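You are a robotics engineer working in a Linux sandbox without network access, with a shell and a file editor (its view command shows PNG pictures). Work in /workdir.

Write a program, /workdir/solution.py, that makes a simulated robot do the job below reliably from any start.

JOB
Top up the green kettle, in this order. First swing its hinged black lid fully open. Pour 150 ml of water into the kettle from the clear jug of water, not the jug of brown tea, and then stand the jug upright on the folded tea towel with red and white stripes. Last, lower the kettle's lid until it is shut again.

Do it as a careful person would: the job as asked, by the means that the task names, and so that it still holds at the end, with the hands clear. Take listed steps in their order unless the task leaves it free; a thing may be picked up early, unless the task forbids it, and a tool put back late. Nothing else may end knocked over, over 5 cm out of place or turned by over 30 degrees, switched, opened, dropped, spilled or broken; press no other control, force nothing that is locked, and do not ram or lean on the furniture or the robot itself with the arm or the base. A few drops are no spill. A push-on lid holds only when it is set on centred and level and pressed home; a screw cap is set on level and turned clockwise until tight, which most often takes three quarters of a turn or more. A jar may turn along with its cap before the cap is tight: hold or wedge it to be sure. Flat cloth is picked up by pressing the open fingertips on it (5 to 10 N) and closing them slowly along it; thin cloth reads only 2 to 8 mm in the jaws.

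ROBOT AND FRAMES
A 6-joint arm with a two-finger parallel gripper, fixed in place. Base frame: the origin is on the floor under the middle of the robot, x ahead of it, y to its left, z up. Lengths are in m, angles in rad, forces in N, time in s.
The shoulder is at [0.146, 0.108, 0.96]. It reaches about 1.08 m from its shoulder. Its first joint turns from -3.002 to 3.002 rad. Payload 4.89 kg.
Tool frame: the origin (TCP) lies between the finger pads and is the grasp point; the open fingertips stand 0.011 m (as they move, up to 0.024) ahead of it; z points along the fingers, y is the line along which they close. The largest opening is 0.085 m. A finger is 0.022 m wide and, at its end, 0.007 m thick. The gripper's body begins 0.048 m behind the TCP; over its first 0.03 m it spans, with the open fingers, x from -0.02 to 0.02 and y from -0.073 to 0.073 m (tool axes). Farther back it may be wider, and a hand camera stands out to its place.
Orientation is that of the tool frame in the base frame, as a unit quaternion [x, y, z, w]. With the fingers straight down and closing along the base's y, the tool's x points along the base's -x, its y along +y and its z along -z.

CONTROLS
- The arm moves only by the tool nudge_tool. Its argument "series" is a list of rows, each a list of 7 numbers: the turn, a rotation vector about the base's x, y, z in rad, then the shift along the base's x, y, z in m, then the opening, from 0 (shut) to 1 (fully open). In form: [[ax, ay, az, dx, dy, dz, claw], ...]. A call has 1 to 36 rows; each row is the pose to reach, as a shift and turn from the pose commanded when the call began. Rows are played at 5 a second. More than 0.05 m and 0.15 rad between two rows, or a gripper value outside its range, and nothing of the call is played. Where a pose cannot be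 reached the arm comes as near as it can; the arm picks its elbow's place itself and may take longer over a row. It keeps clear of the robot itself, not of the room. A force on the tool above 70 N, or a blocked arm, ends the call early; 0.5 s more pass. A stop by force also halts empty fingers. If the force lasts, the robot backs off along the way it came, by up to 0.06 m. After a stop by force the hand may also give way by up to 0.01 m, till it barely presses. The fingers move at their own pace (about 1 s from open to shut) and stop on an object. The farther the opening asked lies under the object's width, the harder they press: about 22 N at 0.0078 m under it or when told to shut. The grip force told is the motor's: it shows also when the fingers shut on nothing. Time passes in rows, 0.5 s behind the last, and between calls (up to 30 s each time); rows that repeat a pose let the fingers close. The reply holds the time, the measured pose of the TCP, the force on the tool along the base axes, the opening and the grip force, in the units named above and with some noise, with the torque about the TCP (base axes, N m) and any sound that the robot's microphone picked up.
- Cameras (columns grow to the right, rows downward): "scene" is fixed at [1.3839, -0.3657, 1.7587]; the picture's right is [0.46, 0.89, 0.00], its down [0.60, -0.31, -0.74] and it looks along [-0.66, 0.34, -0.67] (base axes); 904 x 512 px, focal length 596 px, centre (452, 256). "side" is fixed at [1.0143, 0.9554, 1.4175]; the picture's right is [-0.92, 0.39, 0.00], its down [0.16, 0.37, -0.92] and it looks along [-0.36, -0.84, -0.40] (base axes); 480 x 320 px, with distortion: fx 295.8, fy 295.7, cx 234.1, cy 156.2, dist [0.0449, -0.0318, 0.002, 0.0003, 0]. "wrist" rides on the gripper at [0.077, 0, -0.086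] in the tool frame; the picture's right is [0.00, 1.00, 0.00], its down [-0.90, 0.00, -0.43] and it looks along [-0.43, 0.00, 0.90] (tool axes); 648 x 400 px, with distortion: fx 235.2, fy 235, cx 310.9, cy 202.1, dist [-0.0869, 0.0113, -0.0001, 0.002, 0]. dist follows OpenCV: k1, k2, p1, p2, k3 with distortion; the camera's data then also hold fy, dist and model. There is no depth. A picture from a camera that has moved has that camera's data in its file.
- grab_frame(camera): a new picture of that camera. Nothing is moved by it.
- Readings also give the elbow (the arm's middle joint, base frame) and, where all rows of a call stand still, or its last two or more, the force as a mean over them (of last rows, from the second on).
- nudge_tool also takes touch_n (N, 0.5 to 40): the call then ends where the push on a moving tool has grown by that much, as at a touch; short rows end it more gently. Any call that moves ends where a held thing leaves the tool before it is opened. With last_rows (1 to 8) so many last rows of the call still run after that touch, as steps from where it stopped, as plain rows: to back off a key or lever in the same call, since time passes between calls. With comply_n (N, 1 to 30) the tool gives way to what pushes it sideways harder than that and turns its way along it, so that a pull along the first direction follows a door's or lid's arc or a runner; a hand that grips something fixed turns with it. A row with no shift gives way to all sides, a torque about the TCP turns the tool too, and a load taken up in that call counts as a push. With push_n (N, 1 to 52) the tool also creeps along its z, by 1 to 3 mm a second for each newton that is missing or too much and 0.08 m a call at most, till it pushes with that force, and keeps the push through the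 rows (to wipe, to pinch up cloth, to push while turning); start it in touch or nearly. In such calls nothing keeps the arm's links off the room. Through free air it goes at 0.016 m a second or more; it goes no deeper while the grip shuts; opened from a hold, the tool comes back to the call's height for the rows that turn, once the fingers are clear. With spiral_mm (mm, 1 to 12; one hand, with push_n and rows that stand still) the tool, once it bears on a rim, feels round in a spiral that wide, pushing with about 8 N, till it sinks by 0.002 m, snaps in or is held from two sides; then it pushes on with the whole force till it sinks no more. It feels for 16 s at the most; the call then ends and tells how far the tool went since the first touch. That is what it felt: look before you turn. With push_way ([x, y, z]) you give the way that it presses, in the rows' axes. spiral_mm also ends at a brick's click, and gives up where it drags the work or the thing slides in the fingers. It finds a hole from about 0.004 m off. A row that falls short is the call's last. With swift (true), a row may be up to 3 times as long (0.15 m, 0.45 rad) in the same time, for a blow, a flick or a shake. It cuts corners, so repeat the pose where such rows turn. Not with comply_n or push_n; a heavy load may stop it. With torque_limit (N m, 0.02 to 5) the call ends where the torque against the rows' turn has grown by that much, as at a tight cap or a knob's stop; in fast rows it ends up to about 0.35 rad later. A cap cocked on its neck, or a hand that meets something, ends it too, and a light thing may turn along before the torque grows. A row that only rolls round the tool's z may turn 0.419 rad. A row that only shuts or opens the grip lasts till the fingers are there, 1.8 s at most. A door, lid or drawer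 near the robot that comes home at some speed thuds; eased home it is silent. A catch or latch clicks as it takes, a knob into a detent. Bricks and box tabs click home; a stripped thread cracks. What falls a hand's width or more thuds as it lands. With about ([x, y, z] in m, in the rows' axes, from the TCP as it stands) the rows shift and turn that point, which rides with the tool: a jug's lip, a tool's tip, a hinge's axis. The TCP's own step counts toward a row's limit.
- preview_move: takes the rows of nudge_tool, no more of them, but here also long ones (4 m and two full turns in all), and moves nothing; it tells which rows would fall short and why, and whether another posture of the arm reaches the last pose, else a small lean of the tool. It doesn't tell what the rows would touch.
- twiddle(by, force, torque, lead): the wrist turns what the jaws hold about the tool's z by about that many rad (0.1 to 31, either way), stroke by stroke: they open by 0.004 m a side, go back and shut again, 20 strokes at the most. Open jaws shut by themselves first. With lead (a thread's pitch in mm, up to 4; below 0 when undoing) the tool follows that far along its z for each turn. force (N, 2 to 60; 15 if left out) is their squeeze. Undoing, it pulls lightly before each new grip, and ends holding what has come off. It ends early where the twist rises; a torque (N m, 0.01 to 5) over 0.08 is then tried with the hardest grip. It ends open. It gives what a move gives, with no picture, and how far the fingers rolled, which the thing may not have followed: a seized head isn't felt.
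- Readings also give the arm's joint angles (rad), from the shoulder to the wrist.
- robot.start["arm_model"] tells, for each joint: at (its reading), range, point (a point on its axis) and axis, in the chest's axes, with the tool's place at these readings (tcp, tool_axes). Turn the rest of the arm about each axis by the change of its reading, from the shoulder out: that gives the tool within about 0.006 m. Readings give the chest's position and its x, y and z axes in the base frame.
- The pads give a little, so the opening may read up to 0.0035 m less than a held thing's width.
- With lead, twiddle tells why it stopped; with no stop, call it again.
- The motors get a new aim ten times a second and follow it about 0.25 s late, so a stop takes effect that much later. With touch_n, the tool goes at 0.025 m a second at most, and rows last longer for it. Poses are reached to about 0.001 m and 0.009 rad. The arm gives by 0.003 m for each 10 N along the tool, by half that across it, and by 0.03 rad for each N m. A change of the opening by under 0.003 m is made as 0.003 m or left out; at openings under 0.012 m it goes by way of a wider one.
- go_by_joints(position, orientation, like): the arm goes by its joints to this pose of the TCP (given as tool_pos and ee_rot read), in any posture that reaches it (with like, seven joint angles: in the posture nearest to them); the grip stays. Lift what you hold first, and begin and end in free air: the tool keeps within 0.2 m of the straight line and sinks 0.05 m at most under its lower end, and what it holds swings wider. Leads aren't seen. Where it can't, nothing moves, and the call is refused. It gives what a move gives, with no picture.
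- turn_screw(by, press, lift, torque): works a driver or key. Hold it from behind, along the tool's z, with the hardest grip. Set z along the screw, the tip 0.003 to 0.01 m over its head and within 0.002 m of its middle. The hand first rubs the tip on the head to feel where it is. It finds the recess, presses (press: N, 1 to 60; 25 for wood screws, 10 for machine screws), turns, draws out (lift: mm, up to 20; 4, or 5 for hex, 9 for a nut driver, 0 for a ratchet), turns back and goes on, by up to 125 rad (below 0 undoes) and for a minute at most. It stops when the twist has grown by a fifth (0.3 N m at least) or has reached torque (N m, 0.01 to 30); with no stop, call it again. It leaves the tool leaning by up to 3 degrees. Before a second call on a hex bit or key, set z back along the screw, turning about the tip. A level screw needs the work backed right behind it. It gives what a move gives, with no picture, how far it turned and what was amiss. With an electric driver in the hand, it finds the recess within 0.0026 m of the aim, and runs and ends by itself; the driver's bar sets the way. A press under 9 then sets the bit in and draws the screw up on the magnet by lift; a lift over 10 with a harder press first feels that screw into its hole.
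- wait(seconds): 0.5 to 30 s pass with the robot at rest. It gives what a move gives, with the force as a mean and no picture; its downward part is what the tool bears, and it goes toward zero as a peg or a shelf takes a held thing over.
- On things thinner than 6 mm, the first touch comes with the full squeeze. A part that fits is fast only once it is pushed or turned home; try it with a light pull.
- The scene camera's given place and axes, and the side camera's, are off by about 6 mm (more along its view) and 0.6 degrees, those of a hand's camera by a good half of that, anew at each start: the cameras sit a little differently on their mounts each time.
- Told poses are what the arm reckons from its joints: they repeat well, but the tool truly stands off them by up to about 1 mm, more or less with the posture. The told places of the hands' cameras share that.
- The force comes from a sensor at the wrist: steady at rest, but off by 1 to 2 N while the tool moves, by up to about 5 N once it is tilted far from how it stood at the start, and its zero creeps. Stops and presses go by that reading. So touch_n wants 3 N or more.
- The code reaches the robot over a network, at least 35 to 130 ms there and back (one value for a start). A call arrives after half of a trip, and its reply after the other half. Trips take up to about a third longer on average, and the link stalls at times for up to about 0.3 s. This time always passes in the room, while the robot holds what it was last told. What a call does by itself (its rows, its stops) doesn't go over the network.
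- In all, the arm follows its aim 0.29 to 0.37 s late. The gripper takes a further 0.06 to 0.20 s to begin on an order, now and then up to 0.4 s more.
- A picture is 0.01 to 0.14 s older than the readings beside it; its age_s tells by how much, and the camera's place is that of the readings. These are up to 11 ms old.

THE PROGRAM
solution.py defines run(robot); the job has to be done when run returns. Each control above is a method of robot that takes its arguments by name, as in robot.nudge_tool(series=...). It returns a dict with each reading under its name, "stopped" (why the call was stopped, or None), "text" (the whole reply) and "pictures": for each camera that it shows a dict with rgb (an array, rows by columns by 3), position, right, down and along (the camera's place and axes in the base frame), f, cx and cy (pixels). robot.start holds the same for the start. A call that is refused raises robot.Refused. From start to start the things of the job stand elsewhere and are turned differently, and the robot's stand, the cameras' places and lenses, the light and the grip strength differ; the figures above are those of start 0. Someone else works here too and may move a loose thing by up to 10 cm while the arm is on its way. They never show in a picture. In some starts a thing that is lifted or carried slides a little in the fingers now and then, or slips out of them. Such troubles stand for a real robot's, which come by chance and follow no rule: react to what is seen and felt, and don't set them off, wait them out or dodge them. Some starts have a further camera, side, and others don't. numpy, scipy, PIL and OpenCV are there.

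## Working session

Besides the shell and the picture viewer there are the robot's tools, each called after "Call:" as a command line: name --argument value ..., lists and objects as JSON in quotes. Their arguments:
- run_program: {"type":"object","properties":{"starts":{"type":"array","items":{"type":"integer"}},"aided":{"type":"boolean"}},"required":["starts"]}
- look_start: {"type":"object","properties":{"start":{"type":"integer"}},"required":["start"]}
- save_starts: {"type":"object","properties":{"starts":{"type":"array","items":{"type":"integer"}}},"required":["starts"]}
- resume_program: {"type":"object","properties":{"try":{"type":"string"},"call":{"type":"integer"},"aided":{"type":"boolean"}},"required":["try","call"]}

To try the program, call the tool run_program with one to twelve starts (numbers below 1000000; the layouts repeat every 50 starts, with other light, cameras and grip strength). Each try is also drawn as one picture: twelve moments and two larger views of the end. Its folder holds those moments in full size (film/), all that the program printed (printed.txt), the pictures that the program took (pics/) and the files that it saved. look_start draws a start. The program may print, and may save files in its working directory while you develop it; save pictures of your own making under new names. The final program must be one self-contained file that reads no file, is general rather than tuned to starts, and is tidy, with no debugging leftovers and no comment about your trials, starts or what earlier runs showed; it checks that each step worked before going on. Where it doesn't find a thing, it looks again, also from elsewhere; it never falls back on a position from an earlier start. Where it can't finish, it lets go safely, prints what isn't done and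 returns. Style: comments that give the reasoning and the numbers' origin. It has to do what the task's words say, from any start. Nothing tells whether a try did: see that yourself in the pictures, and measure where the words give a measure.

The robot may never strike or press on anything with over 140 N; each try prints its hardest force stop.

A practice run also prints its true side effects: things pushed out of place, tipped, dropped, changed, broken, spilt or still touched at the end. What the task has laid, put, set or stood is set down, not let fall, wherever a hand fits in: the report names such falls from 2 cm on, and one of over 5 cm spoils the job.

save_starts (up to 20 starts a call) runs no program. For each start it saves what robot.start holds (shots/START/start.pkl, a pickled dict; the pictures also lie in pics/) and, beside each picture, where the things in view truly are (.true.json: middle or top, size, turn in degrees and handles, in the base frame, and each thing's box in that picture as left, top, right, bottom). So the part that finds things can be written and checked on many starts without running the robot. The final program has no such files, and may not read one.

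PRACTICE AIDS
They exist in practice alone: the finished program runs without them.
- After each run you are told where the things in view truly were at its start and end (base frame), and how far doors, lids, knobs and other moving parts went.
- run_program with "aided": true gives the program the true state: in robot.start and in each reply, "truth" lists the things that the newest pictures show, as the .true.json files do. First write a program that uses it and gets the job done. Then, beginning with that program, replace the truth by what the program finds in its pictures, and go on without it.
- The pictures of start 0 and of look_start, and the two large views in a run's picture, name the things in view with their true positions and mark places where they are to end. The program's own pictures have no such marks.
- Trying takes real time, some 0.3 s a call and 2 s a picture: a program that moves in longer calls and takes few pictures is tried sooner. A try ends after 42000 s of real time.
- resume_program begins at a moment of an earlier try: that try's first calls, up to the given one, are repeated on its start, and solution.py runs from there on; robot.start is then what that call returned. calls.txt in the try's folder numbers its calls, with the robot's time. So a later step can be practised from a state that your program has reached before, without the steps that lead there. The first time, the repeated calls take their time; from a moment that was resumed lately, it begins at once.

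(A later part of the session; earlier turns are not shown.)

View /workdir/v/ends.png

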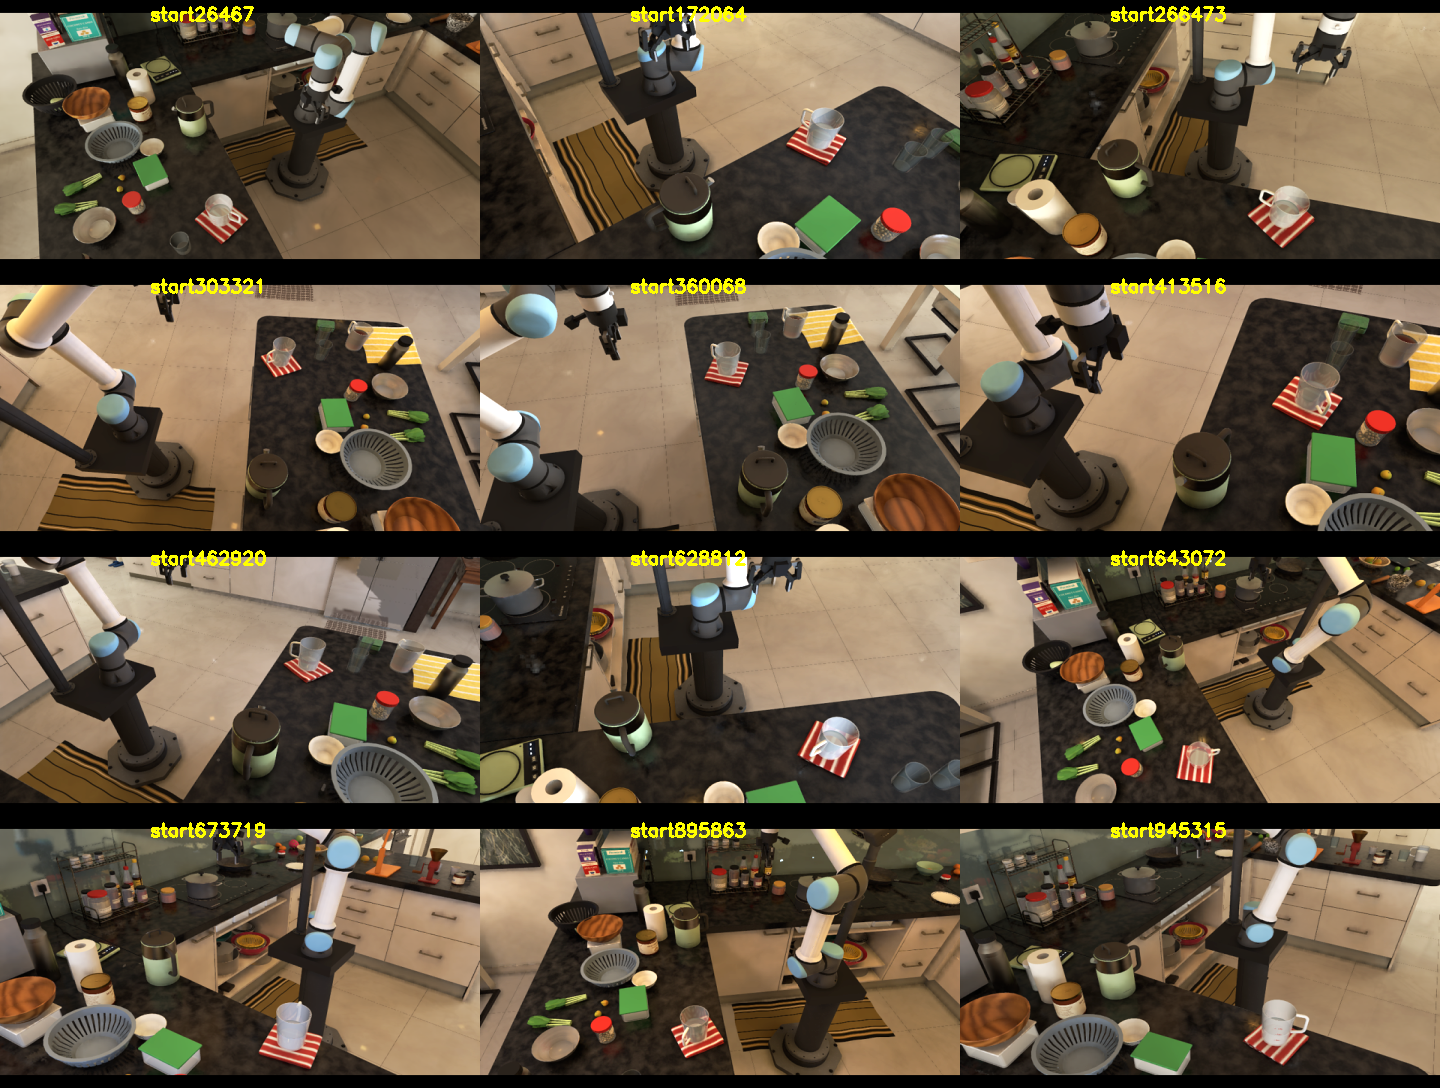

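```bash
cd /workdir && sed -n 420,900p solution.py
```

```text
        inner = np.concatenate([e.points + 0.05 * (e.inside - e.points) for e in edges])
        pixels, ahead, inner = view.project(apply(thing.pose, np.stack([points, ahead, inner])))
        used = sample(view.free, pixels) > 0.99
        if parts:
            used &= np.isin(names, parts)
        used[used] = ~thing.hides(points[used], eye)
        self.used, self.names = used, names[used]
        self.points, self.pixels = points[used], pixels[used]
        tangents = unit(ahead - pixels)[used]
        normals = tangents[:, ::-1] * [1, -1]
        outward = np.where((normals * (pixels - inner)[used]).sum(1) < 0, -1, 1)
        self.normals = normals * outward[:, None]
        looks = np.repeat([e.look for e in edges], sizes)[used]
        self.offsets, self.strengths = self.find_edges(view, tangents, looks, reach)

    def find_edges(self, view, tangents, looks, reach):
        across = np.arange(-reach - 3, reach + 3.1, 0.5)
        lines = self.pixels[:, None] + across[:, None] * self.normals[:, None]
        beside = np.array([-2, -0.7, 0.7, 2])[:, None, None, None] * tangents[:, None]
        colour = sample(view.rgb, lines + beside).mean(0)       # the mean tames the grain
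        step = colour[:, 3:-7] - colour[:, 7:-3]
        middle = colour[:, 5:-5]
        line = np.minimum(middle - colour[:, :-10], middle - colour[:, 10:])[..., 1]
        either, inward = length(step) / 3 ** 0.5, step.mean(-1)
        behind = np.min([sample(view.rgb, self.pixels + out * self.normals) for out in (8, 16)], 0)
        pale = np.where(behind.mean(1, keepdims=True) > 0.55, either, inward)
        response = np.choose(looks[:, None], [either, inward, pale, line / 2])
        before, here, after = response[:, :-2], response[:, 1:-1], response[:, 2:]
        peak = (here > before) & (here >= after) & (here > 0)
        peak &= sample(view.free, lines[:, 6:-6]) > 0.99
        between = 0.25 * (after - before) / np.maximum(2 * here - before - after, 1e-9)
        return (across[6:-6] + np.where(peak, between, 0),
                peak * here ** 2 / (here ** 2 + self.FAINT ** 2))

    def votes(self, spread, expected=0.0):
        away = self.offsets - np.asarray(expected)[..., None]
        return self.strengths * np.exp(-0.5 * (away / spread) ** 2)

    def hits(self, spread=1.2):
        """For each outline point, from 0 to 1, how well the picture bears it out."""
        return self.votes(spread).max(1)


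def support(thing, views, parts=None, spread=1.2):
    """The mean of the hits, and the number of outline points in sight."""
    hits = np.concatenate([Match(thing, v, 2.5 * spread, parts).hits(spread) for v in views])
    return hits.sum() / max(len(hits), 1), len(hits)


def nudged(thing, change, pivot):
    motion = pivot @ moved(np.eye(4), change[:3], change[3:6]) @ np.linalg.inv(pivot)
    return replace(thing, pose=motion @ thing.pose, state=thing.state + change[6])


def fit(thing, views, play, reaches=(8, 4, 3), parts=None, mount_play=(0,) * 6, pivot=None):
    """Move a thing until its outline lies on the pictures' edges.

    `play` is the expected error of its shift (3), turn (3) and state, and `mount_play` that of
    the wrist camera's mount, which is then corrected in the views. Zero holds a value fixed.
    The shift and turn go by the frame `pivot`, or else by the base's axes at the thing's foot.
    """
    pivot = shift(place(thing.pose)) if pivot is None else pivot
    play = np.r_[play, mount_play]
    free = np.flatnonzero(play)
    total = np.zeros(13)
    for reach in reaches:
        matches = [Match(thing, view, reach, parts) for view in views]
        slopes = []
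        for view, match in zip(views, matches):
            moves = [outline_pixels(nudged(thing, probe, pivot), view, probe[7:])[match.used]
                     for probe in 1e-5 * np.eye(13)[free]]
            slopes.append(((moves - match.pixels) * match.normals).sum(-1).T / 1e-5)
        change = np.zeros(13)
        # Each point is drawn to the edges near it, while "near" narrows to a pixel.
        for spread in np.geomspace(reach / 1.7, max(reach / 6, 0.7), 8):
            stiffness = np.diag(play[free] ** -2.0)
            pull = -stiffness @ total[free]
            for match, slope in zip(matches, slopes):
                votes = match.votes(spread, slope @ change[free])
                votes /= (votes.sum(1, keepdims=True) + 0.3) * (2 * spread) ** 2
                stiffness = stiffness + slope.T @ (slope * votes.sum(1, keepdims=True))
                pull = pull + slope.T @ (votes * match.offsets).sum(1)
            change[free] = np.linalg.solve(stiffness, pull)
        thing, total = nudged(thing, change, pivot), total + change
        for view in views:
            view.mount = view.mount + change[7:]
    return thing


def fit_in_hand(jug, view, pinch):
    """The jug as it hangs from this point of its wall, where it may have slid down or swivelled,
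    and how well the picture bears that out. The clear jug has too many edges for `fit` to find
    the right ones from afar, so many slips are tried at random, and again around the best."""
    parts = ('rim', 'flank', 'foot')
    on_jug = local(jug.pose, pinch)
    pivot = moved(jug.pose, pinch - place(jug.pose)) @ turn(Z, azimuth(on_jug))
    # However it has slid, its wall lies between the pads, which leaves little play across it.
    # The flat inner pad bears on its edges, so the pinch comes out at the wall's inner face.
    off_wall = length(on_jug[:2]) - (Jug.radius(on_jug[2]) - Jug.WALL)
    jug = replace(jug, pose=moved(jug.pose, off_wall * pivot[:3, 0]))
    play = [0.001, 0.003, 0.003, 0.03, 0.02, 0, 0]
    match, random = Match(jug, view, 1, parts), np.random.default_rng(0)
    scatter = np.array([0.001, 0.003, 0.008, 0.1, 0.07, 0.08])
    slips = np.array([[0, 0, -0.008, 0, 0, 0]])
    for scale, width in [(1, 5), (0.45, 4), (0.25, 3), (0.12, 2)]:
        slips = np.resize(slips, (2500, 6)) + scale * scatter * random.normal(size=(2500, 6))
        poses = pivot @ turn(slips[:, 3:]) @ shift(slips[:, :3]) @ np.linalg.inv(pivot) @ jug.pose
        pixels = view.project(apply(poses, match.points))
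        step = length(sample(view.rgb, pixels + width * match.normals)
                      - sample(view.rgb, pixels - width * match.normals))
        score = np.where(sample(view.free, pixels) > 0.99, step / (step + 0.06), 0.4).mean(1)
        best = np.argsort(-score)[:100]
        slips = slips[best]
    fits = [fit(replace(jug, pose=pose), [view], play, (7, 4, 3), parts + ('inner rim',),
                pivot=pivot) for pose in [jug.pose, *poses[best[:50:10]]]]
    shares = [support(fitted, [view], parts)[0] for fitted in fits]
    chosen = 0 if shares[0] > max(shares) - 0.04 else np.argmax(shares)
    # The round outline says nothing about a turn about its axis, so the handle stays where it was.
    pose = fits[chosen].pose
    twist = turn_between(jug.pose, pose) @ pose[:3, 2]
    return replace(jug, pose=pose @ turn(Z, -twist)), shares[chosen]


def water_level(jug, view, expected=None):
    """The water's height on the jug's axis, from the line on the far wall, or None if none shows.
    Water may look brighter or darker than the dry wall, but is always 0.04 to 0.12 greener."""
    levels = np.array([level for level in np.arange(0.008, 0.12, 0.0004)
                       if expected is None or abs(volume(level) - expected) < 50])
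    lines, eye = jug.water_lines(levels), local(jug.pose, place(view.camera()))
    in_mouth = lines + (eye - lines) * ((Jug.HEIGHT - lines) / (eye - lines))[..., 2:]
    pixels = view.project(apply(jug.pose, lines))
    tangents = unit(np.roll(pixels, 1, axis=1) - np.roll(pixels, -1, axis=1))
    probes = (pixels + np.array([-3, -2, -1, 1, 2, 3])[:, None, None, None, None]
              * tangents[..., ::-1] * [1, -1] + np.array([-1, 1])[:, None, None, None] * tangents)
    seen = ((length(in_mouth[..., :2]) < Jug.RIM_RADIUS - 0.007)
            & (sample(view.free, probes).min((0, 1)) > 0.99))
    green = sample(view.hue(GREEN, 0.3), probes).mean(1)
    wet, dry = green[:3].mean(0), green[3:].mean(0)
    seen &= dry < 0.1       # the kettle, seen through the wall, has 0.15
    score = (np.clip(wet - dry, -0.1, 0.1) * seen).sum(1) / (seen.sum(1) + 8)
    if score.max() < 0.015:
        return None
    near_peak = abs(levels - levels[score.argmax()]) < 0.008
    return np.average(levels, weights=np.maximum(score - 0.6 * score.max(), 0) * near_peak)


# ---------------------------------------------------------------------------------------------
# Finding the things anywhere on the worktop
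# ---------------------------------------------------------------------------------------------

ROUND_PARTS = ('mouth', 'band', 'foot', 'flank', 'rim')
TURNING_PARTS = ('handle', 'spout', 'loop', 'lid', 'mouth')
SLIDING = (0.012, 0.012, 0, 0, 0, 0, 0)     # the play of a fit that only centres a thing
TOWEL_SIDE, TOWEL_THICKNESS = 0.16, 0.017
REACH = 1.15        # nothing farther from the base's origin could be taken from above


def worktop(cell, height=0.0):
    """A grid over the part of the worktop that the arm can reach, and a little more."""
    x, y = np.meshgrid(np.arange(0.4, 1.15, cell), np.arange(-0.75, 0.85, cell), indexing='ij')
    return vector(x, y, COUNTER + height)


def ramp(values, zero, one):
    return np.clip((values - zero) / (one - zero), 0, 1).astype(np.float32)


def patch(radii, angles, heights):
    """Points around an upright axis, in a frame whose x points toward the camera."""
    r, a, h = (v.ravel() for v in np.meshgrid(radii, np.array(angles) * DEG, heights))
    return r[:, None] * heading(a) + h[:, None] * Z


def kettle_colours(view):
    """Where the picture has the kettle's sage green (about 0.4; leaves and the food box have over
    1), the points that should have it, and those that should not."""
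    green = view.hue(GREEN)
    return (ramp(green, 0.15, 0.28) * ramp(green, 0.9, 0.65) * ramp(view.rgb[..., 1], 0.12, 0.22),
            patch([0.066], range(-60, 61, 24), [0.02, 0.055, 0.09, 0.12]),
            np.concatenate([patch([0.08], [-85, 85], [0.03, 0.07, 0.11]),
                            patch([0.08], range(-60, 61, 30), [0]),
                            patch([0.066], range(-60, 61, 20), [0.152])]))


def jug_colours(view):
    """The same for the jug of water, which is pale grey. Tea reddens its wall by about 0.1."""
    pale = (ramp(view.rgb.mean(2), 0.25, 0.5) * ramp(abs(view.hue(GREEN)), 0.25, 0.12)
            * ramp(view.hue(WARM), 0.2, 0.05) * ramp(view.hue(RED), 0.08, 0.03))
    return (pale, np.concatenate([patch([0.037], range(-90, 91, 45), [0.012, 0.05, 0.09]),
                                  ring(0.04, Jug.HEIGHT, 8)]),
            np.concatenate([patch([0.06], [-90, 90], [0.03, 0.06, 0.09]),
                            patch([0.055], range(-75, 76, 30), [0]),
                            patch([0.064], range(90, 271, 30), [Jug.HEIGHT])]))


def likely_spots(views, colours, count):
    spots = worktop(0.008)
    total, weight = 0, 0.5
    for view in views:
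        image, *patches = colours(view)
        frames = shift(spots) @ turn(Z, azimuth(place(view.camera()) - spots))
        means, seen = [], 1 if view.on_wrist else 0.5       # the arm may hide a fixed camera's view
        for points in patches:
            pixels = view.project(apply(frames, points))
            free = sample(view.free, pixels)
            means.append((sample(image, pixels) * free).sum(-1) / (free.sum(-1) + 1e-3))
            seen = seen * free.mean(-1)
        total, weight = total + seen * (means[0] - means[1]), weight + seen
    score = total / weight * (length(spots[..., :2]) < REACH)
    peaks = (score == maximum_filter(score, 7)) & (score > max(0.2, 0.6 * score.max()))
    return spots[peaks][np.argsort(-score[peaks])[:count]]


def oriented(thing, views, trust=0):
    """The thing centred in the views, with the turn and the lid angle that they bear out best.
    It is centred in each view by itself, since the cameras disagree by up to 2 cm. Its present
    turn has a head start of `trust` outline points."""
    copies = [fit(thing, [view], SLIDING, (12, 7, 3), ROUND_PARTS) for view in views]

    def score(yaw, state):
        total = trust * (abs(wrap(yaw - azimuth(thing.pose[:3, 0]))) < 7 * DEG)
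        for copy, view in zip(copies, views):
            guess = type(thing)(shift(place(copy.pose)) @ turn(Z, yaw), state)
            match = Match(guess, view, 3, TURNING_PARTS)
            # Chance alone gives about 0.35 on the mottled worktop. The mouth's bright rim counts
            # double, or a shut lid's outline, which runs beside it, would explain it as well.
            weights = np.where(match.names == 'mouth', 2, 1) * (1 if view.on_wrist else 0.5)
            total += (match.hits(1.5) - 0.35) @ weights
        return total

    def best_yaw(state):
        return max(np.arange(0, 360, 3) * DEG, key=lambda yaw: score(yaw, state))

    yaw, state = best_yaw(thing.state), thing.state
    if isinstance(thing, Kettle):
        state = max(np.linspace(0, Kettle.OPEN, 49), key=lambda angle: score(yaw, angle))
        if abs(state - thing.state) > 5 * DEG:
            yaw = best_yaw(state)
    weights = [(1 if v.on_wrist else 0.1) * np.prod(support(c, [v], ROUND_PARTS)) ** 2 + 1e-9
               for c, v in zip(copies, views)]
    spot = np.average([place(c.pose) for c in copies], 0, weights)
    return type(thing)(shift(spot) @ turn(Z, yaw), state)


def likeness(kind, spot, views):
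    """How well the pictures bear out that a thing of this kind stands at about this spot."""
    found = []
    for view in views:
        thing = fit(kind(shift(spot)), [view], SLIDING, parts=ROUND_PARTS)
        share, count = support(thing, [view], ROUND_PARTS)
        found.append((share, min(count, 60) * (1 if view.on_wrist else 0.3)))
    shares, weights = np.array(found).T
    return shares @ weights / (weights.sum() + 2)


def find(kind, views, state=0.0, least=0.55):
    """The kettle or the jug of water, to about 1 cm, or None."""
    spots = likely_spots(views, kettle_colours if kind is Kettle else jug_colours, 5)
    scores = [likeness(kind, spot, views) for spot in spots]
    if max(scores, default=0) < least:
        return None
    return oriented(kind(shift(spots[np.argmax(scores)]), state), views)


def find_towel(views):
    """The middle of the top of the towel with red stripes, or None."""
    cell = 0.004
    spots = worktop(cell, TOWEL_THICKNESS / 2)
    votes, weight = 0, 1e-3
    for view in views:
        pixels = view.project(spots)
        # Brown and orange things are as much redder than green, but have far less blue.
        red = ramp(view.hue((1, -2, 1), 0.5), 0.25, 0.45) * ramp(view.rgb[..., 0], 0.2, 0.3)
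        seen = (sample(view.free, pixels) > 0.99) * (1 if view.on_wrist else 0.15)
        # Closing over 3.6 cm fills in the white stripes.
        cloth = cv2.morphologyEx(sample(red * view.free, pixels), cv2.MORPH_CLOSE,
                                 cv2.getStructuringElement(cv2.MORPH_ELLIPSE, (9, 9)))
        votes, weight = votes + seen * (2 * cloth - 1), weight + seen
    votes = (votes / np.maximum(weight, 0.3)).astype(np.float32)
    grid = cell * vector(*np.meshgrid(np.arange(-31, 32), np.arange(-31, 32), indexing='ij'), 0)
    squares = [ramp(abs(local(turn(Z, yaw * DEG), grid)).max(-1) - TOWEL_SIDE / 2, cell, -cell)
               for yaw in range(0, 90, 4)]
    score = np.max([cv2.filter2D(votes, -1, square / square.sum()) for square in squares], 0)
    if score.max() < 0.3:
        return None
    return spots[score > score.max() - 0.01].mean(0) + TOWEL_THICKNESS / 2 * Z


# ---------------------------------------------------------------------------------------------
# The arm: its kinematics, the room that it needs, and its moves
# ---------------------------------------------------------------------------------------------

WIDE = 0.085        # the jaws' largest opening
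ASTRIDE = 0.036     # the opening with which the jaws go over the jug's wall
TIP = 0.024         # how far nearly shut fingertips stand ahead of the TCP
FINGER = 0.007      # a fingertip's thickness
LINK_RADIUS = 0.045


class Kinematics:
    """Closed-form kinematics for the posture that the arm starts in: elbow up, wrist outward."""

    def __init__(self, model):
        joints = [i for i, (low, high) in enumerate(model['range']) if high > low]
        self.limits = np.array(model['range'])[joints]
        points, axes = np.array(model['point'])[joints], np.array(model['axis'])[joints]
        self.upper, self.fore = length(np.cross(np.diff(points[1:4], axis=0), axes[1]))
        self.offset = (points[4] - points[0]) @ axes[1]
        self.wrist = abs((points[5] - points[3]) @ axes[4])
        self.hand = abs((model['tcp'] - points[4]) @ axes[5])
        self.base = points[0] + model['chest']

    def forward(self, joints):
        pan, lift, elbow, bend, swivel, roll = np.moveaxis(joints, -1, 0)[..., None]
        out, side = heading(pan[..., 0]), heading(pan[..., 0] + np.pi / 2)
        link = np.cos(lift + elbow - bend) * out - np.sin(lift + elbow - bend) * Z
        z = np.cos(swivel) * side + np.sin(swivel) * np.cross(side, link)
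        x = -np.cos(roll) * link - np.sin(roll) * np.cross(z, link)
        tcp = (self.base + self.offset * side + self.wrist * link + self.hand * z
               + self.upper * (np.sin(lift) * out + np.cos(lift) * Z)
               + self.fore * (np.sin(lift + elbow) * out + np.cos(lift + elbow) * Z))
        return make_pose(np.stack([x, np.cross(z, x), z], -1), tcp)

    def inverse(self, pose):
        """Joint angles; where the pose is out of reach the elbow comes out straight."""
        x, z = pose[..., :3, 0], pose[..., :3, 2]
        centre = place(pose) - self.hand * z - self.base
        pan = azimuth(centre) - np.arcsin(np.minimum(self.offset / length(centre[..., :2]), 1))
        out, side = heading(pan), heading(pan + np.pi / 2)
        link = unit(np.cross(z, side))
        end = centre - self.wrist * link
        u, v = (end * out).sum(-1), end[..., 2]
        cosine = (u * u + v * v - self.upper ** 2 - self.fore ** 2) / (2 * self.upper * self.fore)
        elbow = np.arccos(np.clip(cosine, -1, 1))
        lift = np.arctan2(u, v) - np.arctan2(self.fore * np.sin(elbow),
                                             self.upper + self.fore * np.cos(elbow))
        bend = lift + elbow + np.arctan2(link[..., 2], (link * out).sum(-1))
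        swivel = np.arccos(np.clip((z * side).sum(-1), -1, 1))
        roll = np.arctan2(-(x * np.cross(z, link)).sum(-1), -(x * link).sum(-1))
        return np.stack([pan, lift, elbow, bend, swivel, roll], -1)

    def allows(self, joints):
        """Whether postures keep off the joints' ends, a straight elbow and a straight wrist.
        By preview_move, the hand meets the forearm from a swivel of 2.6 to 2.9 on."""
        inside = (joints > self.limits[:, 0] + 0.1) & (joints < self.limits[:, 1] - 0.1)
        elbow, swivel, roll = joints[..., 2], joints[..., 4], joints[..., 5]
        return (inside.all(-1) & (elbow > 0.25)
                & (swivel > 0.25) & (swivel < 2.9 - 0.45 * abs(np.sin(roll))))

    def follows(self, poses):
        """Whether the tool can pass through these closely spaced poses in one sweep."""
        joints = self.inverse(poses)
        return (self.allows(joints).all(-1)
                & (abs(np.diff(joints, axis=-2)) < 0.6).all((-1, -2)))

    def just_reaches(self, poses):
        """Whether a planned path that had to be corrected still leaves the elbow a little bent."""
        return self.inverse(poses)[:, 2].min() > 0.1

    def inward(self, pose):
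        return -heading(azimuth(place(pose) - self.base))

    def strain(self, poses):
        """A cost that grows from 0 to 1 as the elbow comes near straight on this path."""
        return np.clip(1 - self.inverse(poses)[..., 2].min(-1), 0, 1) ** 2

    def links(self, poses):
        """Centres of spheres of LINK_RADIUS that cover the forearm and the wrist's housings."""
        pan, lift, elbow, bend = np.moveaxis(self.inverse(poses), -1, 0)[:4, ..., None, None]
        out, side = heading(pan[..., 0]), heading(pan[..., 0] + np.pi / 2)
        fore, aside, down = np.array([(0.6, 0, 0), (0.75, 0, 0), (0.88, 0, 0), (1, -0.1, 0),
                                      (1, 0.45, 0), (1, 1, -0.25), (1, 1, 0.35)]).T[..., None]
        return (self.base + aside * self.offset * side
                + self.upper * (np.sin(lift) * out + np.cos(lift) * Z)
                + fore * self.fore * (np.sin(lift + elbow) * out + np.cos(lift + elbow) * Z)
                + down * self.wrist * (np.cos(lift + elbow - bend) * out
                                       - np.sin(lift + elbow - bend) * Z))

    def clearance(self, poses, spheres, things, floor=COUNTER):
        """For each pose of the tool, the least gap from the spheres that ride on it to a level
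        floor, and from them and the arm to the things."""
        points, links = apply(poses, spheres[:, :3]), self.links(poses)
        return np.min([(points[..., 2] - spheres[:, 3]).min(-1) - floor,
                       *((thing.gap(points) - spheres[:, 3]).min(-1) for thing in things),
                       *(thing.gap(links).min(-1) - LINK_RADIUS for thing in things)], axis=0)

    def keeps_clear(self, poses, spheres, things, margins, floor=COUNTER):
        """Whether all gaps keep their margins. Most paths fail, so a few poses are tried first."""
        margins = np.broadcast_to(margins, len(poses))
        return all((self.clearance(poses[::step], spheres, things, floor) >= margins[::step]).all()
                   for step in (5, 1))


def hand_spheres(opening):
    """Spheres (x, y, z, radius) in the tool frame that cover the hand, its camera and the wrist."""
    half, tip = opening / 2, np.interp(opening, [0.02, 0.05, WIDE], [TIP, 0.021, 0.011])
    spheres = [(0, 0, -0.095, 0.042), (0, 0, -0.14, 0.045), (0, 0, -0.19, 0.05),
               (0, 0, -0.25, 0.065), (0.083, 0, -0.098, 0.023), (0.055, 0, -0.105, 0.015),
               (0, 0, -0.068, 0.022)]
    for side, edge in itertools.product((1, -1), repeat=2):
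        spheres += [(0.0075 * edge, side * (half + 0.0035), tip - back, 0.0037)
                    for back in (0.0035, 0.012, 0.021, 0.03)]
        spheres += [(0.006 * edge, side * (half + 0.008), tip - 0.042, 0.009),
                    (0.007 * edge, side * (half + 0.014), tip - 0.056, 0.013),
                    (0.006 * edge, side * (0.6 * half + 0.028), -0.048, 0.015),
                    (0.004 * edge, side * (0.2 * half + 0.048), -0.068, 0.018)]
    return np.array(spheres)


def load_spheres(held):
    """The same for the hand with a jug whose pose in the tool frame is `held`. The jug may creep
    round its axis in the jaws, so room is kept on both sides of its handle."""
    wall = [ring(Jug.radius(h), h, 20) for h in np.linspace(0, Jug.HEIGHT, 11)]
    handles = apply(turn(Z, [-8 * DEG, 8 * DEG]), Jug.HANDLE[::2])
    points = np.concatenate([*wall, ring(0.025, 0, 10), *handles])
    radii = np.where(length(points[:, :2]) > Jug.RIM_RADIUS + 0.001, 0.005, 0.001)
    return np.concatenate([np.column_stack([apply(held, points), radii]), hand_spheres(0.006)])


class Arm:
    """The robot's controls, in absolute poses."""

    def __init__(self, robot):
        self.robot, self.reading = robot, robot.start
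        self.kinematics = Kinematics({**robot.start['arm_model'],
                                      'chest': robot.start['chest position']})
        self.home = self.measured()
        self.pose = self.home                       # as last commanded; rows count from it
        self.opening = min(self.reading['grip_width'], WIDE)
        self.mount = np.zeros(6)
        self.heard = ''                             # sounds, until somebody clears them
        self.camera = np.linalg.inv(self.pose) @ View(robot.start['pictures']['wrist']).told
        self.fixed_cameras = [name for name in robot.start['pictures'] if name != 'wrist']

    def measured(self):
        return make_pose(Rotation.from_quat(self.reading['ee_rot']).as_matrix(),
                         self.reading['tool_pos'])

    def joints(self):
        return self.kinematics.inverse(self.pose)

    def width(self):
        return self.reading['grip_width']

    def play(self, poses, **options):
        """Send one row for each pose. Returns whether the tool got to the last one."""
        for first in range(0, len(poses), 36):
            part = np.asarray(poses[first:first + 36])
            rows = np.column_stack([turn_between(self.pose, part), place(part) - place(self.pose),
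                                    np.full(len(part), self.opening / WIDE)])
            self.reading = self.robot.nudge_tool(series=rows.tolist(), **options)
            self.heard += self.reading.get('heard') or ''
            actual = self.measured()
            miss = length(place(part[-1] - actual)) + 0.15 * length(turn_between(actual, part[-1]))
            if self.reading['stopped'] or 'out of reach' in self.reading['text'] or miss > 0.02:
                # The commanded pose now lies where the tool got to. The tool's measured turn is
                # up to 0.009 rad off the commanded one, so it is taken only if the rows turned.
                turned = length(rows[:, :3]).max() > 0.01
                self.pose = actual if turned else make_pose(self.pose[:3, :3], place(actual))
                return False
            self.pose = part[-1]
        return True

    def glide(self, path, speed=0.23, spin=0.7, **options):
        """Follow a path of poses, easing in and out. Returns whether it got to the end."""
        path = np.concatenate([[self.pose], path])
        shifts, turns = np.diff(place(path), axis=0), turn_between(path[:-1], path[1:])
        times = np.cumsum(np.maximum(length(shifts) / speed, length(turns) / spin) + 1e-9)
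        count = int(np.ceil(times[-1] / 0.2)) + 3       # rows are played at 5 a second
        pace = np.minimum(np.minimum(np.arange(count) + 1, np.arange(count)[::-1]), 3)
        at = np.interp(np.cumsum(pace) / pace.sum() * times[-1], np.r_[0, times], range(len(path)))
        index = np.minimum(at.astype(int), len(shifts) - 1)
        share = (at - index)[:, None]
        return self.play(moved(path[index], share * shifts[index], share * turns[index]), **options)

    def go(self, path, **options):
        if not self.glide(path, **options):
            raise Setback(f"a move was cut short ({self.reading['stopped'] or 'out of reach'})")

    def grip(self, opening):
        if abs(opening - self.opening) > 0.001:
```

```bash
cd /workdir && sed -n 900,1300p solution.py
```

```text
        if abs(opening - self.opening) > 0.001:
            self.opening = opening
            self.play([self.pose])

    def look(self, exact=True):
        """A wrist picture. It is older than its pose, so for an exact one the arm rests first."""
        if exact:
            self.reading = self.robot.wait(seconds=0.5)
        picture = self.robot.grab_frame(camera='wrist')['pictures']['wrist']
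        return View(picture, self.width(), self.mount)

    def look_fixed(self):
        return [View(self.robot.grab_frame(camera=name)['pictures'][name])
                for name in self.fixed_cameras]


# ---------------------------------------------------------------------------------------------
# Planning
# ---------------------------------------------------------------------------------------------

# The bowls, boxes, jars and glasses around the job's things are not modelled. They are up to
# 0.115 m high, so free moves stay above this level.
CLUTTER = COUNTER + 0.115


def choices(*options):
    """All combinations of the options, as one flat array for each."""
    return [grid.ravel() for grid in np.meshgrid(*options, indexing='ij')]


def degrees(*values):
    return np.array(values) * DEG


def cheapest(paths, costs, kinematics, is_clear):
    """The index of the cheapest path that the arm can follow and that is clear, or None."""
    costs = costs + 2 * kinematics.strain(paths)
    possible = np.flatnonzero(kinematics.follows(paths))
    return next((i for i in possible[np.argsort(costs[possible])] if is_clear(i)), None)


def stops_near(kinematics, pose, count):
    """Poses where the room is likely to be free: behind the hand, above it and nearer to the
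    robot, and then this many more at random, which are also set aside and turned."""
    random, inward = np.random.default_rng(0), kinematics.inward(pose)
    plain = [(0, 0.05), (0.06, 0.04), (0.04, 0.12), (0.12, 0.1), (0.15, 0.02), (0.15, 0.22),
             (0.27, 0.1)]
    scattered = (random.uniform([-0.04, 0, -0.15, -1.5], [0.3, 0.25, 0.15, 1.5], (count, 4))
                 * np.linspace(0.2, 1, count)[:, None])
    back, up, aside, yaw = np.r_[np.pad(plain, ((0, 0), (0, 2))), scattered].T[..., None]
    return np.r_[pose @ shift(vector(0, 0, [-0.03, -0.08])),
                 moved(pose, back * inward + up * Z + aside * np.cross(Z, inward), yaw * Z)]


def route(kinematics, start, goal, spheres, things, held, scatter):
    """A path of poses from start to goal, or None. It runs straight in the joints from stop to
    stop. A jug that is held at this pose in the tool frame stays upright on the way."""
    both = np.array([start, goal])
    floor = min(CLUTTER, *(COUNTER + kinematics.clearance(both, spheres, []) - 0.025))
    needed = min(0.025, *(kinematics.clearance(both, spheres, things, floor) - 0.003))
    stops = np.concatenate([stops_near(kinematics, pose, scatter) for pose in both])
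    stops = stops[kinematics.allows(kinematics.inverse(stops))
                  & (kinematics.clearance(stops, spheres, things, floor) > needed)]
    joints = kinematics.inverse(np.r_[both, stops])

    @functools.cache
    def leg(a, b):
        count = 3 + int(abs(joints[b] - joints[a]) @ [40, 40, 30, 15, 15, 8])   # about 2 cm a step
        poses = kinematics.forward(np.linspace(joints[a], joints[b], count))
        if held is not None:
            at_wrist = make_pose(held[:3, :3], -kinematics.hand * Z)
            # Righting it all at once would swing a leaning jug aside; the first leg does it slowly.
            lean = turn_between(levelled(start @ held), start @ held) * (a == 0)
            poses = (moved(levelled(poses @ at_wrist), 0, np.linspace(lean, 0, count))
                     @ np.linalg.inv(at_wrist))
            poses[:, 2, 3] = np.maximum(poses[:, 2, 3], both[:, 2, 3].min())
        # The arm may have come to rest closer to a joint's end than it would be sent.
        first = kinematics.allows(kinematics.inverse(poses[:25])).argmax()
        possible = (kinematics.follows(poses[first:-1])
                    and kinematics.keeps_clear(poses, spheres, things, needed, floor))
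        return poses if possible else None

    # Checking a leg takes long, so only those on the shortest remaining way are checked.
    efforts = length((joints[:, None] - joints) * [1, 1, 1, 1, 1, 0.3]) + 0.1
    while (nexts := dijkstra(efforts, indices=1, return_predecessors=True)[1])[0] >= 0:
        at, legs = 0, []
        while at != 1 and leg(at, nexts[at]) is not None:
            legs.append(leg(at, nexts[at]))
            at = nexts[at]
        if at == 1:
            return np.concatenate(legs + [[goal]])
        efforts[at, nexts[at]] = efforts[nexts[at], at] = np.inf
    return None


def viewpoints(arm, target, distances, elevations, things):
    """Reachable, clear tool poses whose camera has the target in sight above the fingers."""
    around = np.arange(0, 360, 20) * DEG
    distance, elevation, bearing, roll = choices(distances, elevations, around, around)
    cameras = (shift(target) @ turn(Z, bearing) @ turn(Y, -np.pi / 2 - elevation)
               @ shift(-distance[:, None] * Z) @ turn(Z, roll) @ turn(X, -9 * DEG))
    poses = cameras @ np.linalg.inv(arm.camera)
    poses = poses[arm.kinematics.allows(arm.kinematics.inverse(poses))]
    return poses[arm.kinematics.clearance(poses, hand_spheres(WIDE), things, CLUTTER) > 0.045]


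@dataclass
class Stroke:
    """A way to swing the lid. The first and last two poses lead in and out."""
    poses: np.ndarray
    angles: np.ndarray      # the lid's, for each pose
    opening: float          # of the jaws on the way in; a stroke with shut jaws only pushes


def best_stroke(arm, kettle, things, touching, apart, angles, costs, opening):
    """Choose among arcs of poses in the kettle's frame. `apart` is the way off the lid."""
    beside = moved(touching[:, [0, -1]], apart)
    away = beside @ shift(-0.045 * Z)
    paths = kettle.pose @ np.concatenate(
        [away[:, :1], beside[:, :1], touching, beside[:, 1:], away[:, 1:]], 1)
    angles, spheres = np.pad(angles, 2, 'edge'), hand_spheres(opening)
    if opening == 0:
        spheres[spheres[:, 3] < 0.005, 3] = 0       # the fingertips are meant to touch

    def is_clear(i):
        return (arm.kinematics.clearance(paths[i], spheres, things, CLUTTER).min() > 0.025 and all(
            arm.kinematics.clearance(pose, spheres, [replace(kettle, state=angle)]) > 0.002
            for pose, angle in zip(paths[i][::-1], angles[::-1])))

    costs = costs + 0.03 * length(arm.kinematics.inverse(paths[:, 0]) - arm.joints())
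    best = cheapest(paths, costs, arm.kinematics, is_clear)
    return None if best is None else Stroke(paths[best], angles, opening)


def holding_stroke(arm, kettle, things, target):
    """Swing the lid with the bar of its loop pinched. The round bar may roll in the jaws, so the
    hand need not turn as far as the lid does."""
    pitches = degrees(-62, -50, -35, -20, 0, 20, 35, 50, 62)
    flip, lean, first, last = choices([0, np.pi], degrees(-28, -14, 0, 14, 28), pitches, pitches)
    angles = np.linspace(kettle.state, target, 20)
    over_bar = make_pose(np.column_stack([Y, X, -Z]), np.zeros(3))
    hand = over_bar @ turn(Z, flip) @ turn(Y, lean) @ shift(-0.012 * Z)
    poses = (kettle.lid_frame(angles) @ shift(Kettle.BAR)
             @ turn(Y, np.linspace(first, last, len(angles), axis=1)) @ hand[:, None])
    costs = 0.25 * (first ** 2 + last ** 2) + 0.1 * abs(last - first) + 1.5 * lean ** 2
    costs += 2 * np.maximum(np.maximum(first + angles[0], last + angles[-1]) - 65 * DEG, 0)
    return best_stroke(arm, kettle, things, poses, np.zeros(3), angles, costs, 0.024)


def pushing_stroke(arm, kettle, things, target):
    """Swing a partly open lid with shut fingers, where its loop has swung out of reach: up by
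    its underside, or down by hooking over its edge."""
    slopes = np.arange(0, 71, 10) * DEG
    bearing, roll, first, last = choices(np.arange(-60, 61, 15) * DEG, degrees(0, 90, 180, 270),
                                         slopes, slopes)
    angles = np.linspace(kettle.state, target, 12)
    side, face, lever = ((-1, Kettle.LID_UNDER, 0.104) if target > kettle.state
                         else (1, Kettle.LID_TOP, 0.113))
    lids = kettle.lid_frame(angles)
    slope = np.linspace(first, last, len(angles), axis=1)
    poses = (shift(place(lids @ shift(-lever * X))) @ turn(Z, bearing)[:, None]
             @ turn(Y, np.pi / 2 + slope) @ turn(Z, np.pi + roll)[:, None] @ shift(-TIP * Z))
    # Back the fingers out of the lid, along its normal, until their edges only just touch it.
    edges = vector(*choices([-0.011, 0, 0.011], [-FINGER, FINGER], TIP - np.arange(0, 0.04, 0.002)))
    on_lid = apply(np.linalg.inv(lids) @ poses, edges) + Kettle.HINGE[0] * X
    depth = np.where(length(on_lid[..., :2]) < Kettle.LID_RADIUS, side * (face - on_lid[..., 2]), 0)
    normals = side * lids[:, :3, 2]
    poses = moved(poses, depth.max(-1)[..., None] * normals)
    askew = abs((poses[..., :3, 2] * normals).sum(-1))      # 1 where the fingers point at the face
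    costs = (0.5 * bearing ** 2 + 0.3 * (roll != 0) + 0.3 * abs(last - first)
             + (1 - askew.min(1) if side < 0 else askew.max(1)))
    return best_stroke(arm, kettle, things, poses, 0.012 * normals[[0, -1]], angles, costs, 0.0)


def lid_stroke(arm, kettle, things, target):
    """The next stroke toward the target: by the loop as far as that is in reach, else a push."""
    stroke = holding_stroke(arm, kettle, things, target)
    opening = target > kettle.state
    if stroke is None and opening and kettle.state > 15 * DEG:
        stroke = pushing_stroke(arm, kettle, things, target)
    now, then = (holding_stroke, pushing_stroke) if opening else (pushing_stroke, holding_stroke)
    for handover in degrees(60, 52, 44, 36, 28, 20):
        if stroke is None and (handover - kettle.state) * (1 if opening else -1) > 5 * DEG:
            spare = -3 * DEG if opening else 6 * DEG        # the first stroke may fall short
            if then(arm, replace(kettle, state=handover + spare), things, target):
                stroke = now(arm, kettle, things, handover)
    return stroke


def wall_grasp(around, mirror, lean, bite):
    """The tool's pose in the jug's frame, with the jaws astride the wall. They follow its taper
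    and reach `bite` down it. A lean about the jaws' line, away from the camera, adds reach."""
    astride = make_pose(np.column_stack([mirror * Y, mirror * X, -Z]), np.zeros(3))
    return (turn(Z, around) @ shift([Jug.RIM_RADIUS - 0.002, 0, Jug.HEIGHT]) @ turn(Y, Jug.TAPER)
            @ astride @ shift((bite - TIP) * Z) @ turn(Y, lean))


def bite_of(held):
    """How far the fingertips reach down the wall of a jug with this pose in the tool frame."""
    return Jug.HEIGHT - local(held, TIP * Z)[2]


def ways_up(kinematics, grasps, height, slants):
    """For each grasp and slant, a path 0.02 m straight up and then on to this height. A slant is
    how far that goes toward the robot and to the left, as shares of the height."""
    share = np.array([0, 0, 0.33, 0.67, 1])[:, None]
    rise = np.array([0, 0.02, 0.02, 0.02, 0.02])[:, None] + share * (height - 0.02)
    inward = kinematics.inward(grasps)
    aside = height * np.array(slants) @ np.stack([inward, np.cross(inward, Z)], 1)
    return moved(grasps[:, None, None], share * aside[:, :, None] + rise * Z)


def ways_out(kinematics, grasps, held):
    """The steepest way up that is in reach, since the open jaws have little room astride the
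    wall, and its slant."""
    slants = np.array([(0, 0), (0.1, 0), (0.2, 0)])
    paths = ways_up(kinematics, grasps, bite_of(held) + 0.02, slants)
    best = np.where(kinematics.follows(paths), range(3), 2).min(1)
    return paths[np.arange(len(paths)), best], slants[best, 0]


@dataclass
class Stand:
    """A way to lift the jug from a spot or, backward, to set it down there."""
    held: np.ndarray        # the jug's pose in the tool frame
    lift: np.ndarray        # the jug's poses, from standing to clear of the clutter
    leave: np.ndarray       # the empty hand's, from astride the wall to above the rim
    cost: float


def plan_stand(kinematics, spots, costs, held, things):
    """The best of these poses for the standing jug, or None."""
    grasps, spheres = spots @ np.linalg.inv(held), load_spheres(held)
    slants = np.array([(0, 0), (0.1, 0), (0.25, 0), (0.5, 0), (0.8, 0),
                       (0.1, 0.25), (0.4, 0.4), (0.6, 0.9)])
    lifts = np.concatenate(ways_up(kinematics, grasps, CLUTTER + 0.02 - place(spots)[0, 2], slants))
    exits, exit_slants = ways_out(kinematics, grasps, held)
    exits = np.repeat(exits, len(slants), axis=0)
    costs = np.add.outer(costs + 3 * exit_slants, 0.6 * length(slants)).ravel()

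    def is_clear(i):
        return (kinematics.follows(lifts[i])
                and kinematics.keeps_clear(exits[i], hand_spheres(ASTRIDE), things, 0.008)
                and kinematics.keeps_clear(lifts[i][2:], spheres, things, 0.008))

    best = cheapest(exits, costs, kinematics, is_clear)
    return None if best is None else Stand(held, lifts[best] @ held, exits[best], costs[best])


def plan_towel(kinematics, towel, held, things, near):
    """The jug's foot leaves 0.037 m of the towel all round, so it may stand a little off its
    middle. Its handle had best point to the worktop's free front."""
    yaw, nearer = choices(np.arange(0, 360, 10) * DEG, [0, 0.012, 0.024])
    spots = shift(towel + nearer[:, None] * kinematics.inward(shift(towel))) @ turn(Z, yaw)
    spin = abs(kinematics.inverse(spots @ np.linalg.inv(held)) - near)[:, 5]
    return plan_stand(kinematics, spots, 25 * nearer + 0.1 * (np.cos(yaw) + spin), held, things)


@dataclass
class Pour:
    """Where the jug's lip, the part of its rim opposite the jaws, is at each tilt. Places count
    from the middle of the kettle's mouth. The fields may be columns of choices."""
    held: np.ndarray
    brim: float             # the tilt at which the water reaches the lip
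    bearing: float          # the way that the water runs
    beyond: float           # how far the pouring lip is past the middle
    beside: float           # and how far to the left of it
    gap: float              # between the jug's wall and the kettle's rim
    start: np.ndarray = 0   # the upright jug's lip
    short: np.ndarray = 0   # how far the poised jug's lip is from its pouring place
    haste: float = 1        # how much faster the jug tilts than it travels on the way there

    BEYOND = 0.006          # the stream curls back under the lip before it falls
    EARLY = 3 * DEG         # the lip is in place this long before the water reaches it

    def lips(self, tilts):
        # The wall slopes down behind the lip by 90 degrees less the tilt and its 4 of taper.
        slope = np.maximum(86 * DEG - np.maximum(tilts, self.brim - self.EARLY), 0)
        height = (Kettle.MOUTH_RADIUS + self.beyond) * np.tan(slope) + self.gap / np.cos(slope)
        to_go = np.maximum(self.brim - self.EARLY - tilts, 0) / (POISE - self.EARLY)
        return (place(turn(Z, self.bearing) @ shift(vector(self.beyond, self.beside, height)))
                + to_go[:, None] * self.short)

    def poses(self, kettle, tilts, lips=None):
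        tool = np.linalg.inv(self.held)
        lips = place(kettle.pose) + Kettle.HEIGHT * Z + (self.lips(tilts) if lips is None else lips)
        return (shift(lips) @ turn(Z, self.bearing) @ turn(Y, tilts)
                @ shift([-Jug.RIM_RADIUS, 0, -Jug.HEIGHT])
                @ turn(Z, np.pi - azimuth(place(tool))) @ tool)

    def approach(self, kettle):
        """The tool's poses from upright to poised."""
        share, poised = np.linspace(0, 1, 12), np.array([self.brim - POISE])
        lips = self.start + share[:, None] * (self.lips(poised) - self.start)
        return self.poses(kettle, poised * np.minimum(self.haste * share, 1), lips)


def plan_pour(kinematics, kettle, held, water, amount, near, margin=0.007):
    """The best way to pour that begins near these joint angles, and its cost, or None.
    The hand passes over the kettle, so the water has to run roughly along the open lid."""
    brim, spheres = brim_tilt(water), load_spheres(held)
    tilts = np.linspace(brim - Pour.EARLY, peak_tilt(water, amount) + 3 * DEG, 3)
    bearing, beyond, beside, gap = (column[:, None] for column in choices(
        np.arange(0, 360, 5) * DEG, [Pour.BEYOND, Pour.BEYOND - 0.012], [0, 0.008, -0.008],
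        [0.014, 0.024]))
    paths = Pour(held, brim, bearing, beyond, beside, gap).poses(kettle, tilts)
    costs = (50 * (Pour.BEYOND - beyond) + 20 * abs(beside) + 20 * gap
             + 2 * (heading(bearing) @ kettle.pose[:3, 0]) ** 2)[:, 0]
    costs += 2 * kinematics.strain(paths)
    costs += 0.12 * abs(kinematics.inverse(paths[:, 0]) - near).sum(-1)
    possible = np.flatnonzero(kinematics.follows(paths))

    around, away, raised, haste = choices(np.arange(0, 360, 30) * DEG, [0.13, 0.2],
                                          [0, 0.03, 0.06], [1, 1.6])
    starts = away[:, None] * heading(around) + (0.075 + 1.5 * raised[:, None]) * Z
    shorts = 0.025 * heading(around) + raised[:, None] * Z
    for i in possible[np.argsort(costs[possible])]:
        if not kinematics.keeps_clear(paths[i], spheres, [kettle], margin):
            continue
        way = (held, brim, bearing[i], beyond[i], beside[i], gap[i])
        approaches = Pour(*way, starts[:, None], shorts[:, None], haste[:, None]).approach(kettle)
        efforts = away + raised + 0.5 * abs(kinematics.inverse(approaches[:, 0]) - near)[:, 0]
        margins = margin + np.linspace(0, 0.02, approaches.shape[1])
        j = cheapest(approaches, efforts, kinematics, lambda j: kinematics.keeps_clear(
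            approaches[j][::-1], spheres, [kettle], margins))
        if j is not None:
            return Pour(*way, starts[j], shorts[j], haste[j]), costs[i] + efforts[j]
    return None


def plan_grasp(kinematics, jug, kettle, towel, amount):
    """The grasp that serves best for lifting, pouring this amount and setting down, or None."""
    # A deep bite holds best, but the inner finger is to stay out of the water.
    bite, plans = np.clip(Jug.HEIGHT - jug.state - 0.004, 0.038, 0.052), []
    for around, mirror, lean in zip(*choices(degrees(40, 70, 100, 125, -40, -70, -100, -125),
                                             [1, -1], degrees(0, 16, 30))):
        grasp = wall_grasp(around, mirror, lean, bite)
        held, near = np.linalg.inv(grasp), kinematics.inverse(jug.pose @ grasp)
        pick = plan_stand(kinematics, jug.pose[None], np.zeros(1), held, [kettle])
        put = pick and plan_towel(kinematics, towel, held, [kettle], near)
        # The jug will not sit in the jaws quite as planned, so some more room is asked for here.
        pour = put and (plan_pour(kinematics, kettle, held, volume(jug.state), amount, near, 0.01)
                        if amount else (None, 0))
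        if pour:
            pick.cost += (kinematics.strain(pick.leave) + put.cost + pour[1]
                          + 0.2 * (abs(around) - 75 * DEG) ** 2 + 4 * lean)
            plans.append(pick)
    return min(plans, key=lambda plan: plan.cost, default=None)


# ---------------------------------------------------------------------------------------------
# The job
# ---------------------------------------------------------------------------------------------

def need(condition, trouble):
    if not condition:
        raise Setback(trouble)


def hide_jug(views, jug):
    body = np.concatenate([ring(Jug.FOOT_RADIUS + 0.003, -0.002, 24),
                           ring(Jug.RIM_RADIUS + 0.003, Jug.HEIGHT, 24)])
    handle = np.concatenate([Jug.HANDLE + 0.007 * (X + side * Y + Z) for side in (1, -1)])
    for view, part in itertools.product(views, (body, handle)):
        view.mask(apply(jug.pose, part))


class Job:
    SHORTFALL = 9.0         # a smaller one is within what a further pour would miss by
    FIRM_BITE = 0.026       # the pads need 0.01 m of wall to hold the jug level; the rest is spare

    def __init__(self, robot):
        self.arm = Arm(robot)
        self.kinematics = self.arm.kinematics
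        self.kettle = self.jug = self.towel = None      # as last seen standing
        self.calibrated = False
        self.kettle_exact = False   # whether the kettle was measured since the last survey
        self.held = None            # the jug's pose in the tool frame, while it is in the hand
        self.lift = None            # the tool's way up, while the gripped jug still stands
        self.firm = False           # whether the last look showed it sitting well there
        self.water = None           # what the jug is taken to hold
        self.water_seen = None      # what the last look showed it to hold, in the hand
        self.filled = None          # what it held before the first pour

    # Getting about

    def things(self):
        return [thing for thing in (self.kettle, self.jug if self.held is None else None) if thing]

    def aloft(self):
        return self.arm.pose if self.lift is None else self.lift[-1]

    def travel(self, *goals):
        """Go to the first of these poses to which a clear way is found. A jug that has just been
        gripped is lifted only when its way is known, so that it is not held longer than needed."""
        spheres = hand_spheres(self.arm.opening) if self.held is None else load_spheres(self.held)
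        for scatter, goal in itertools.product((0, 40), goals):
            path = route(self.kinematics, self.aloft(), goal, spheres, self.things(), self.held,
                         scatter)
            if path is not None:
                lift, self.lift = self.lift, None
```

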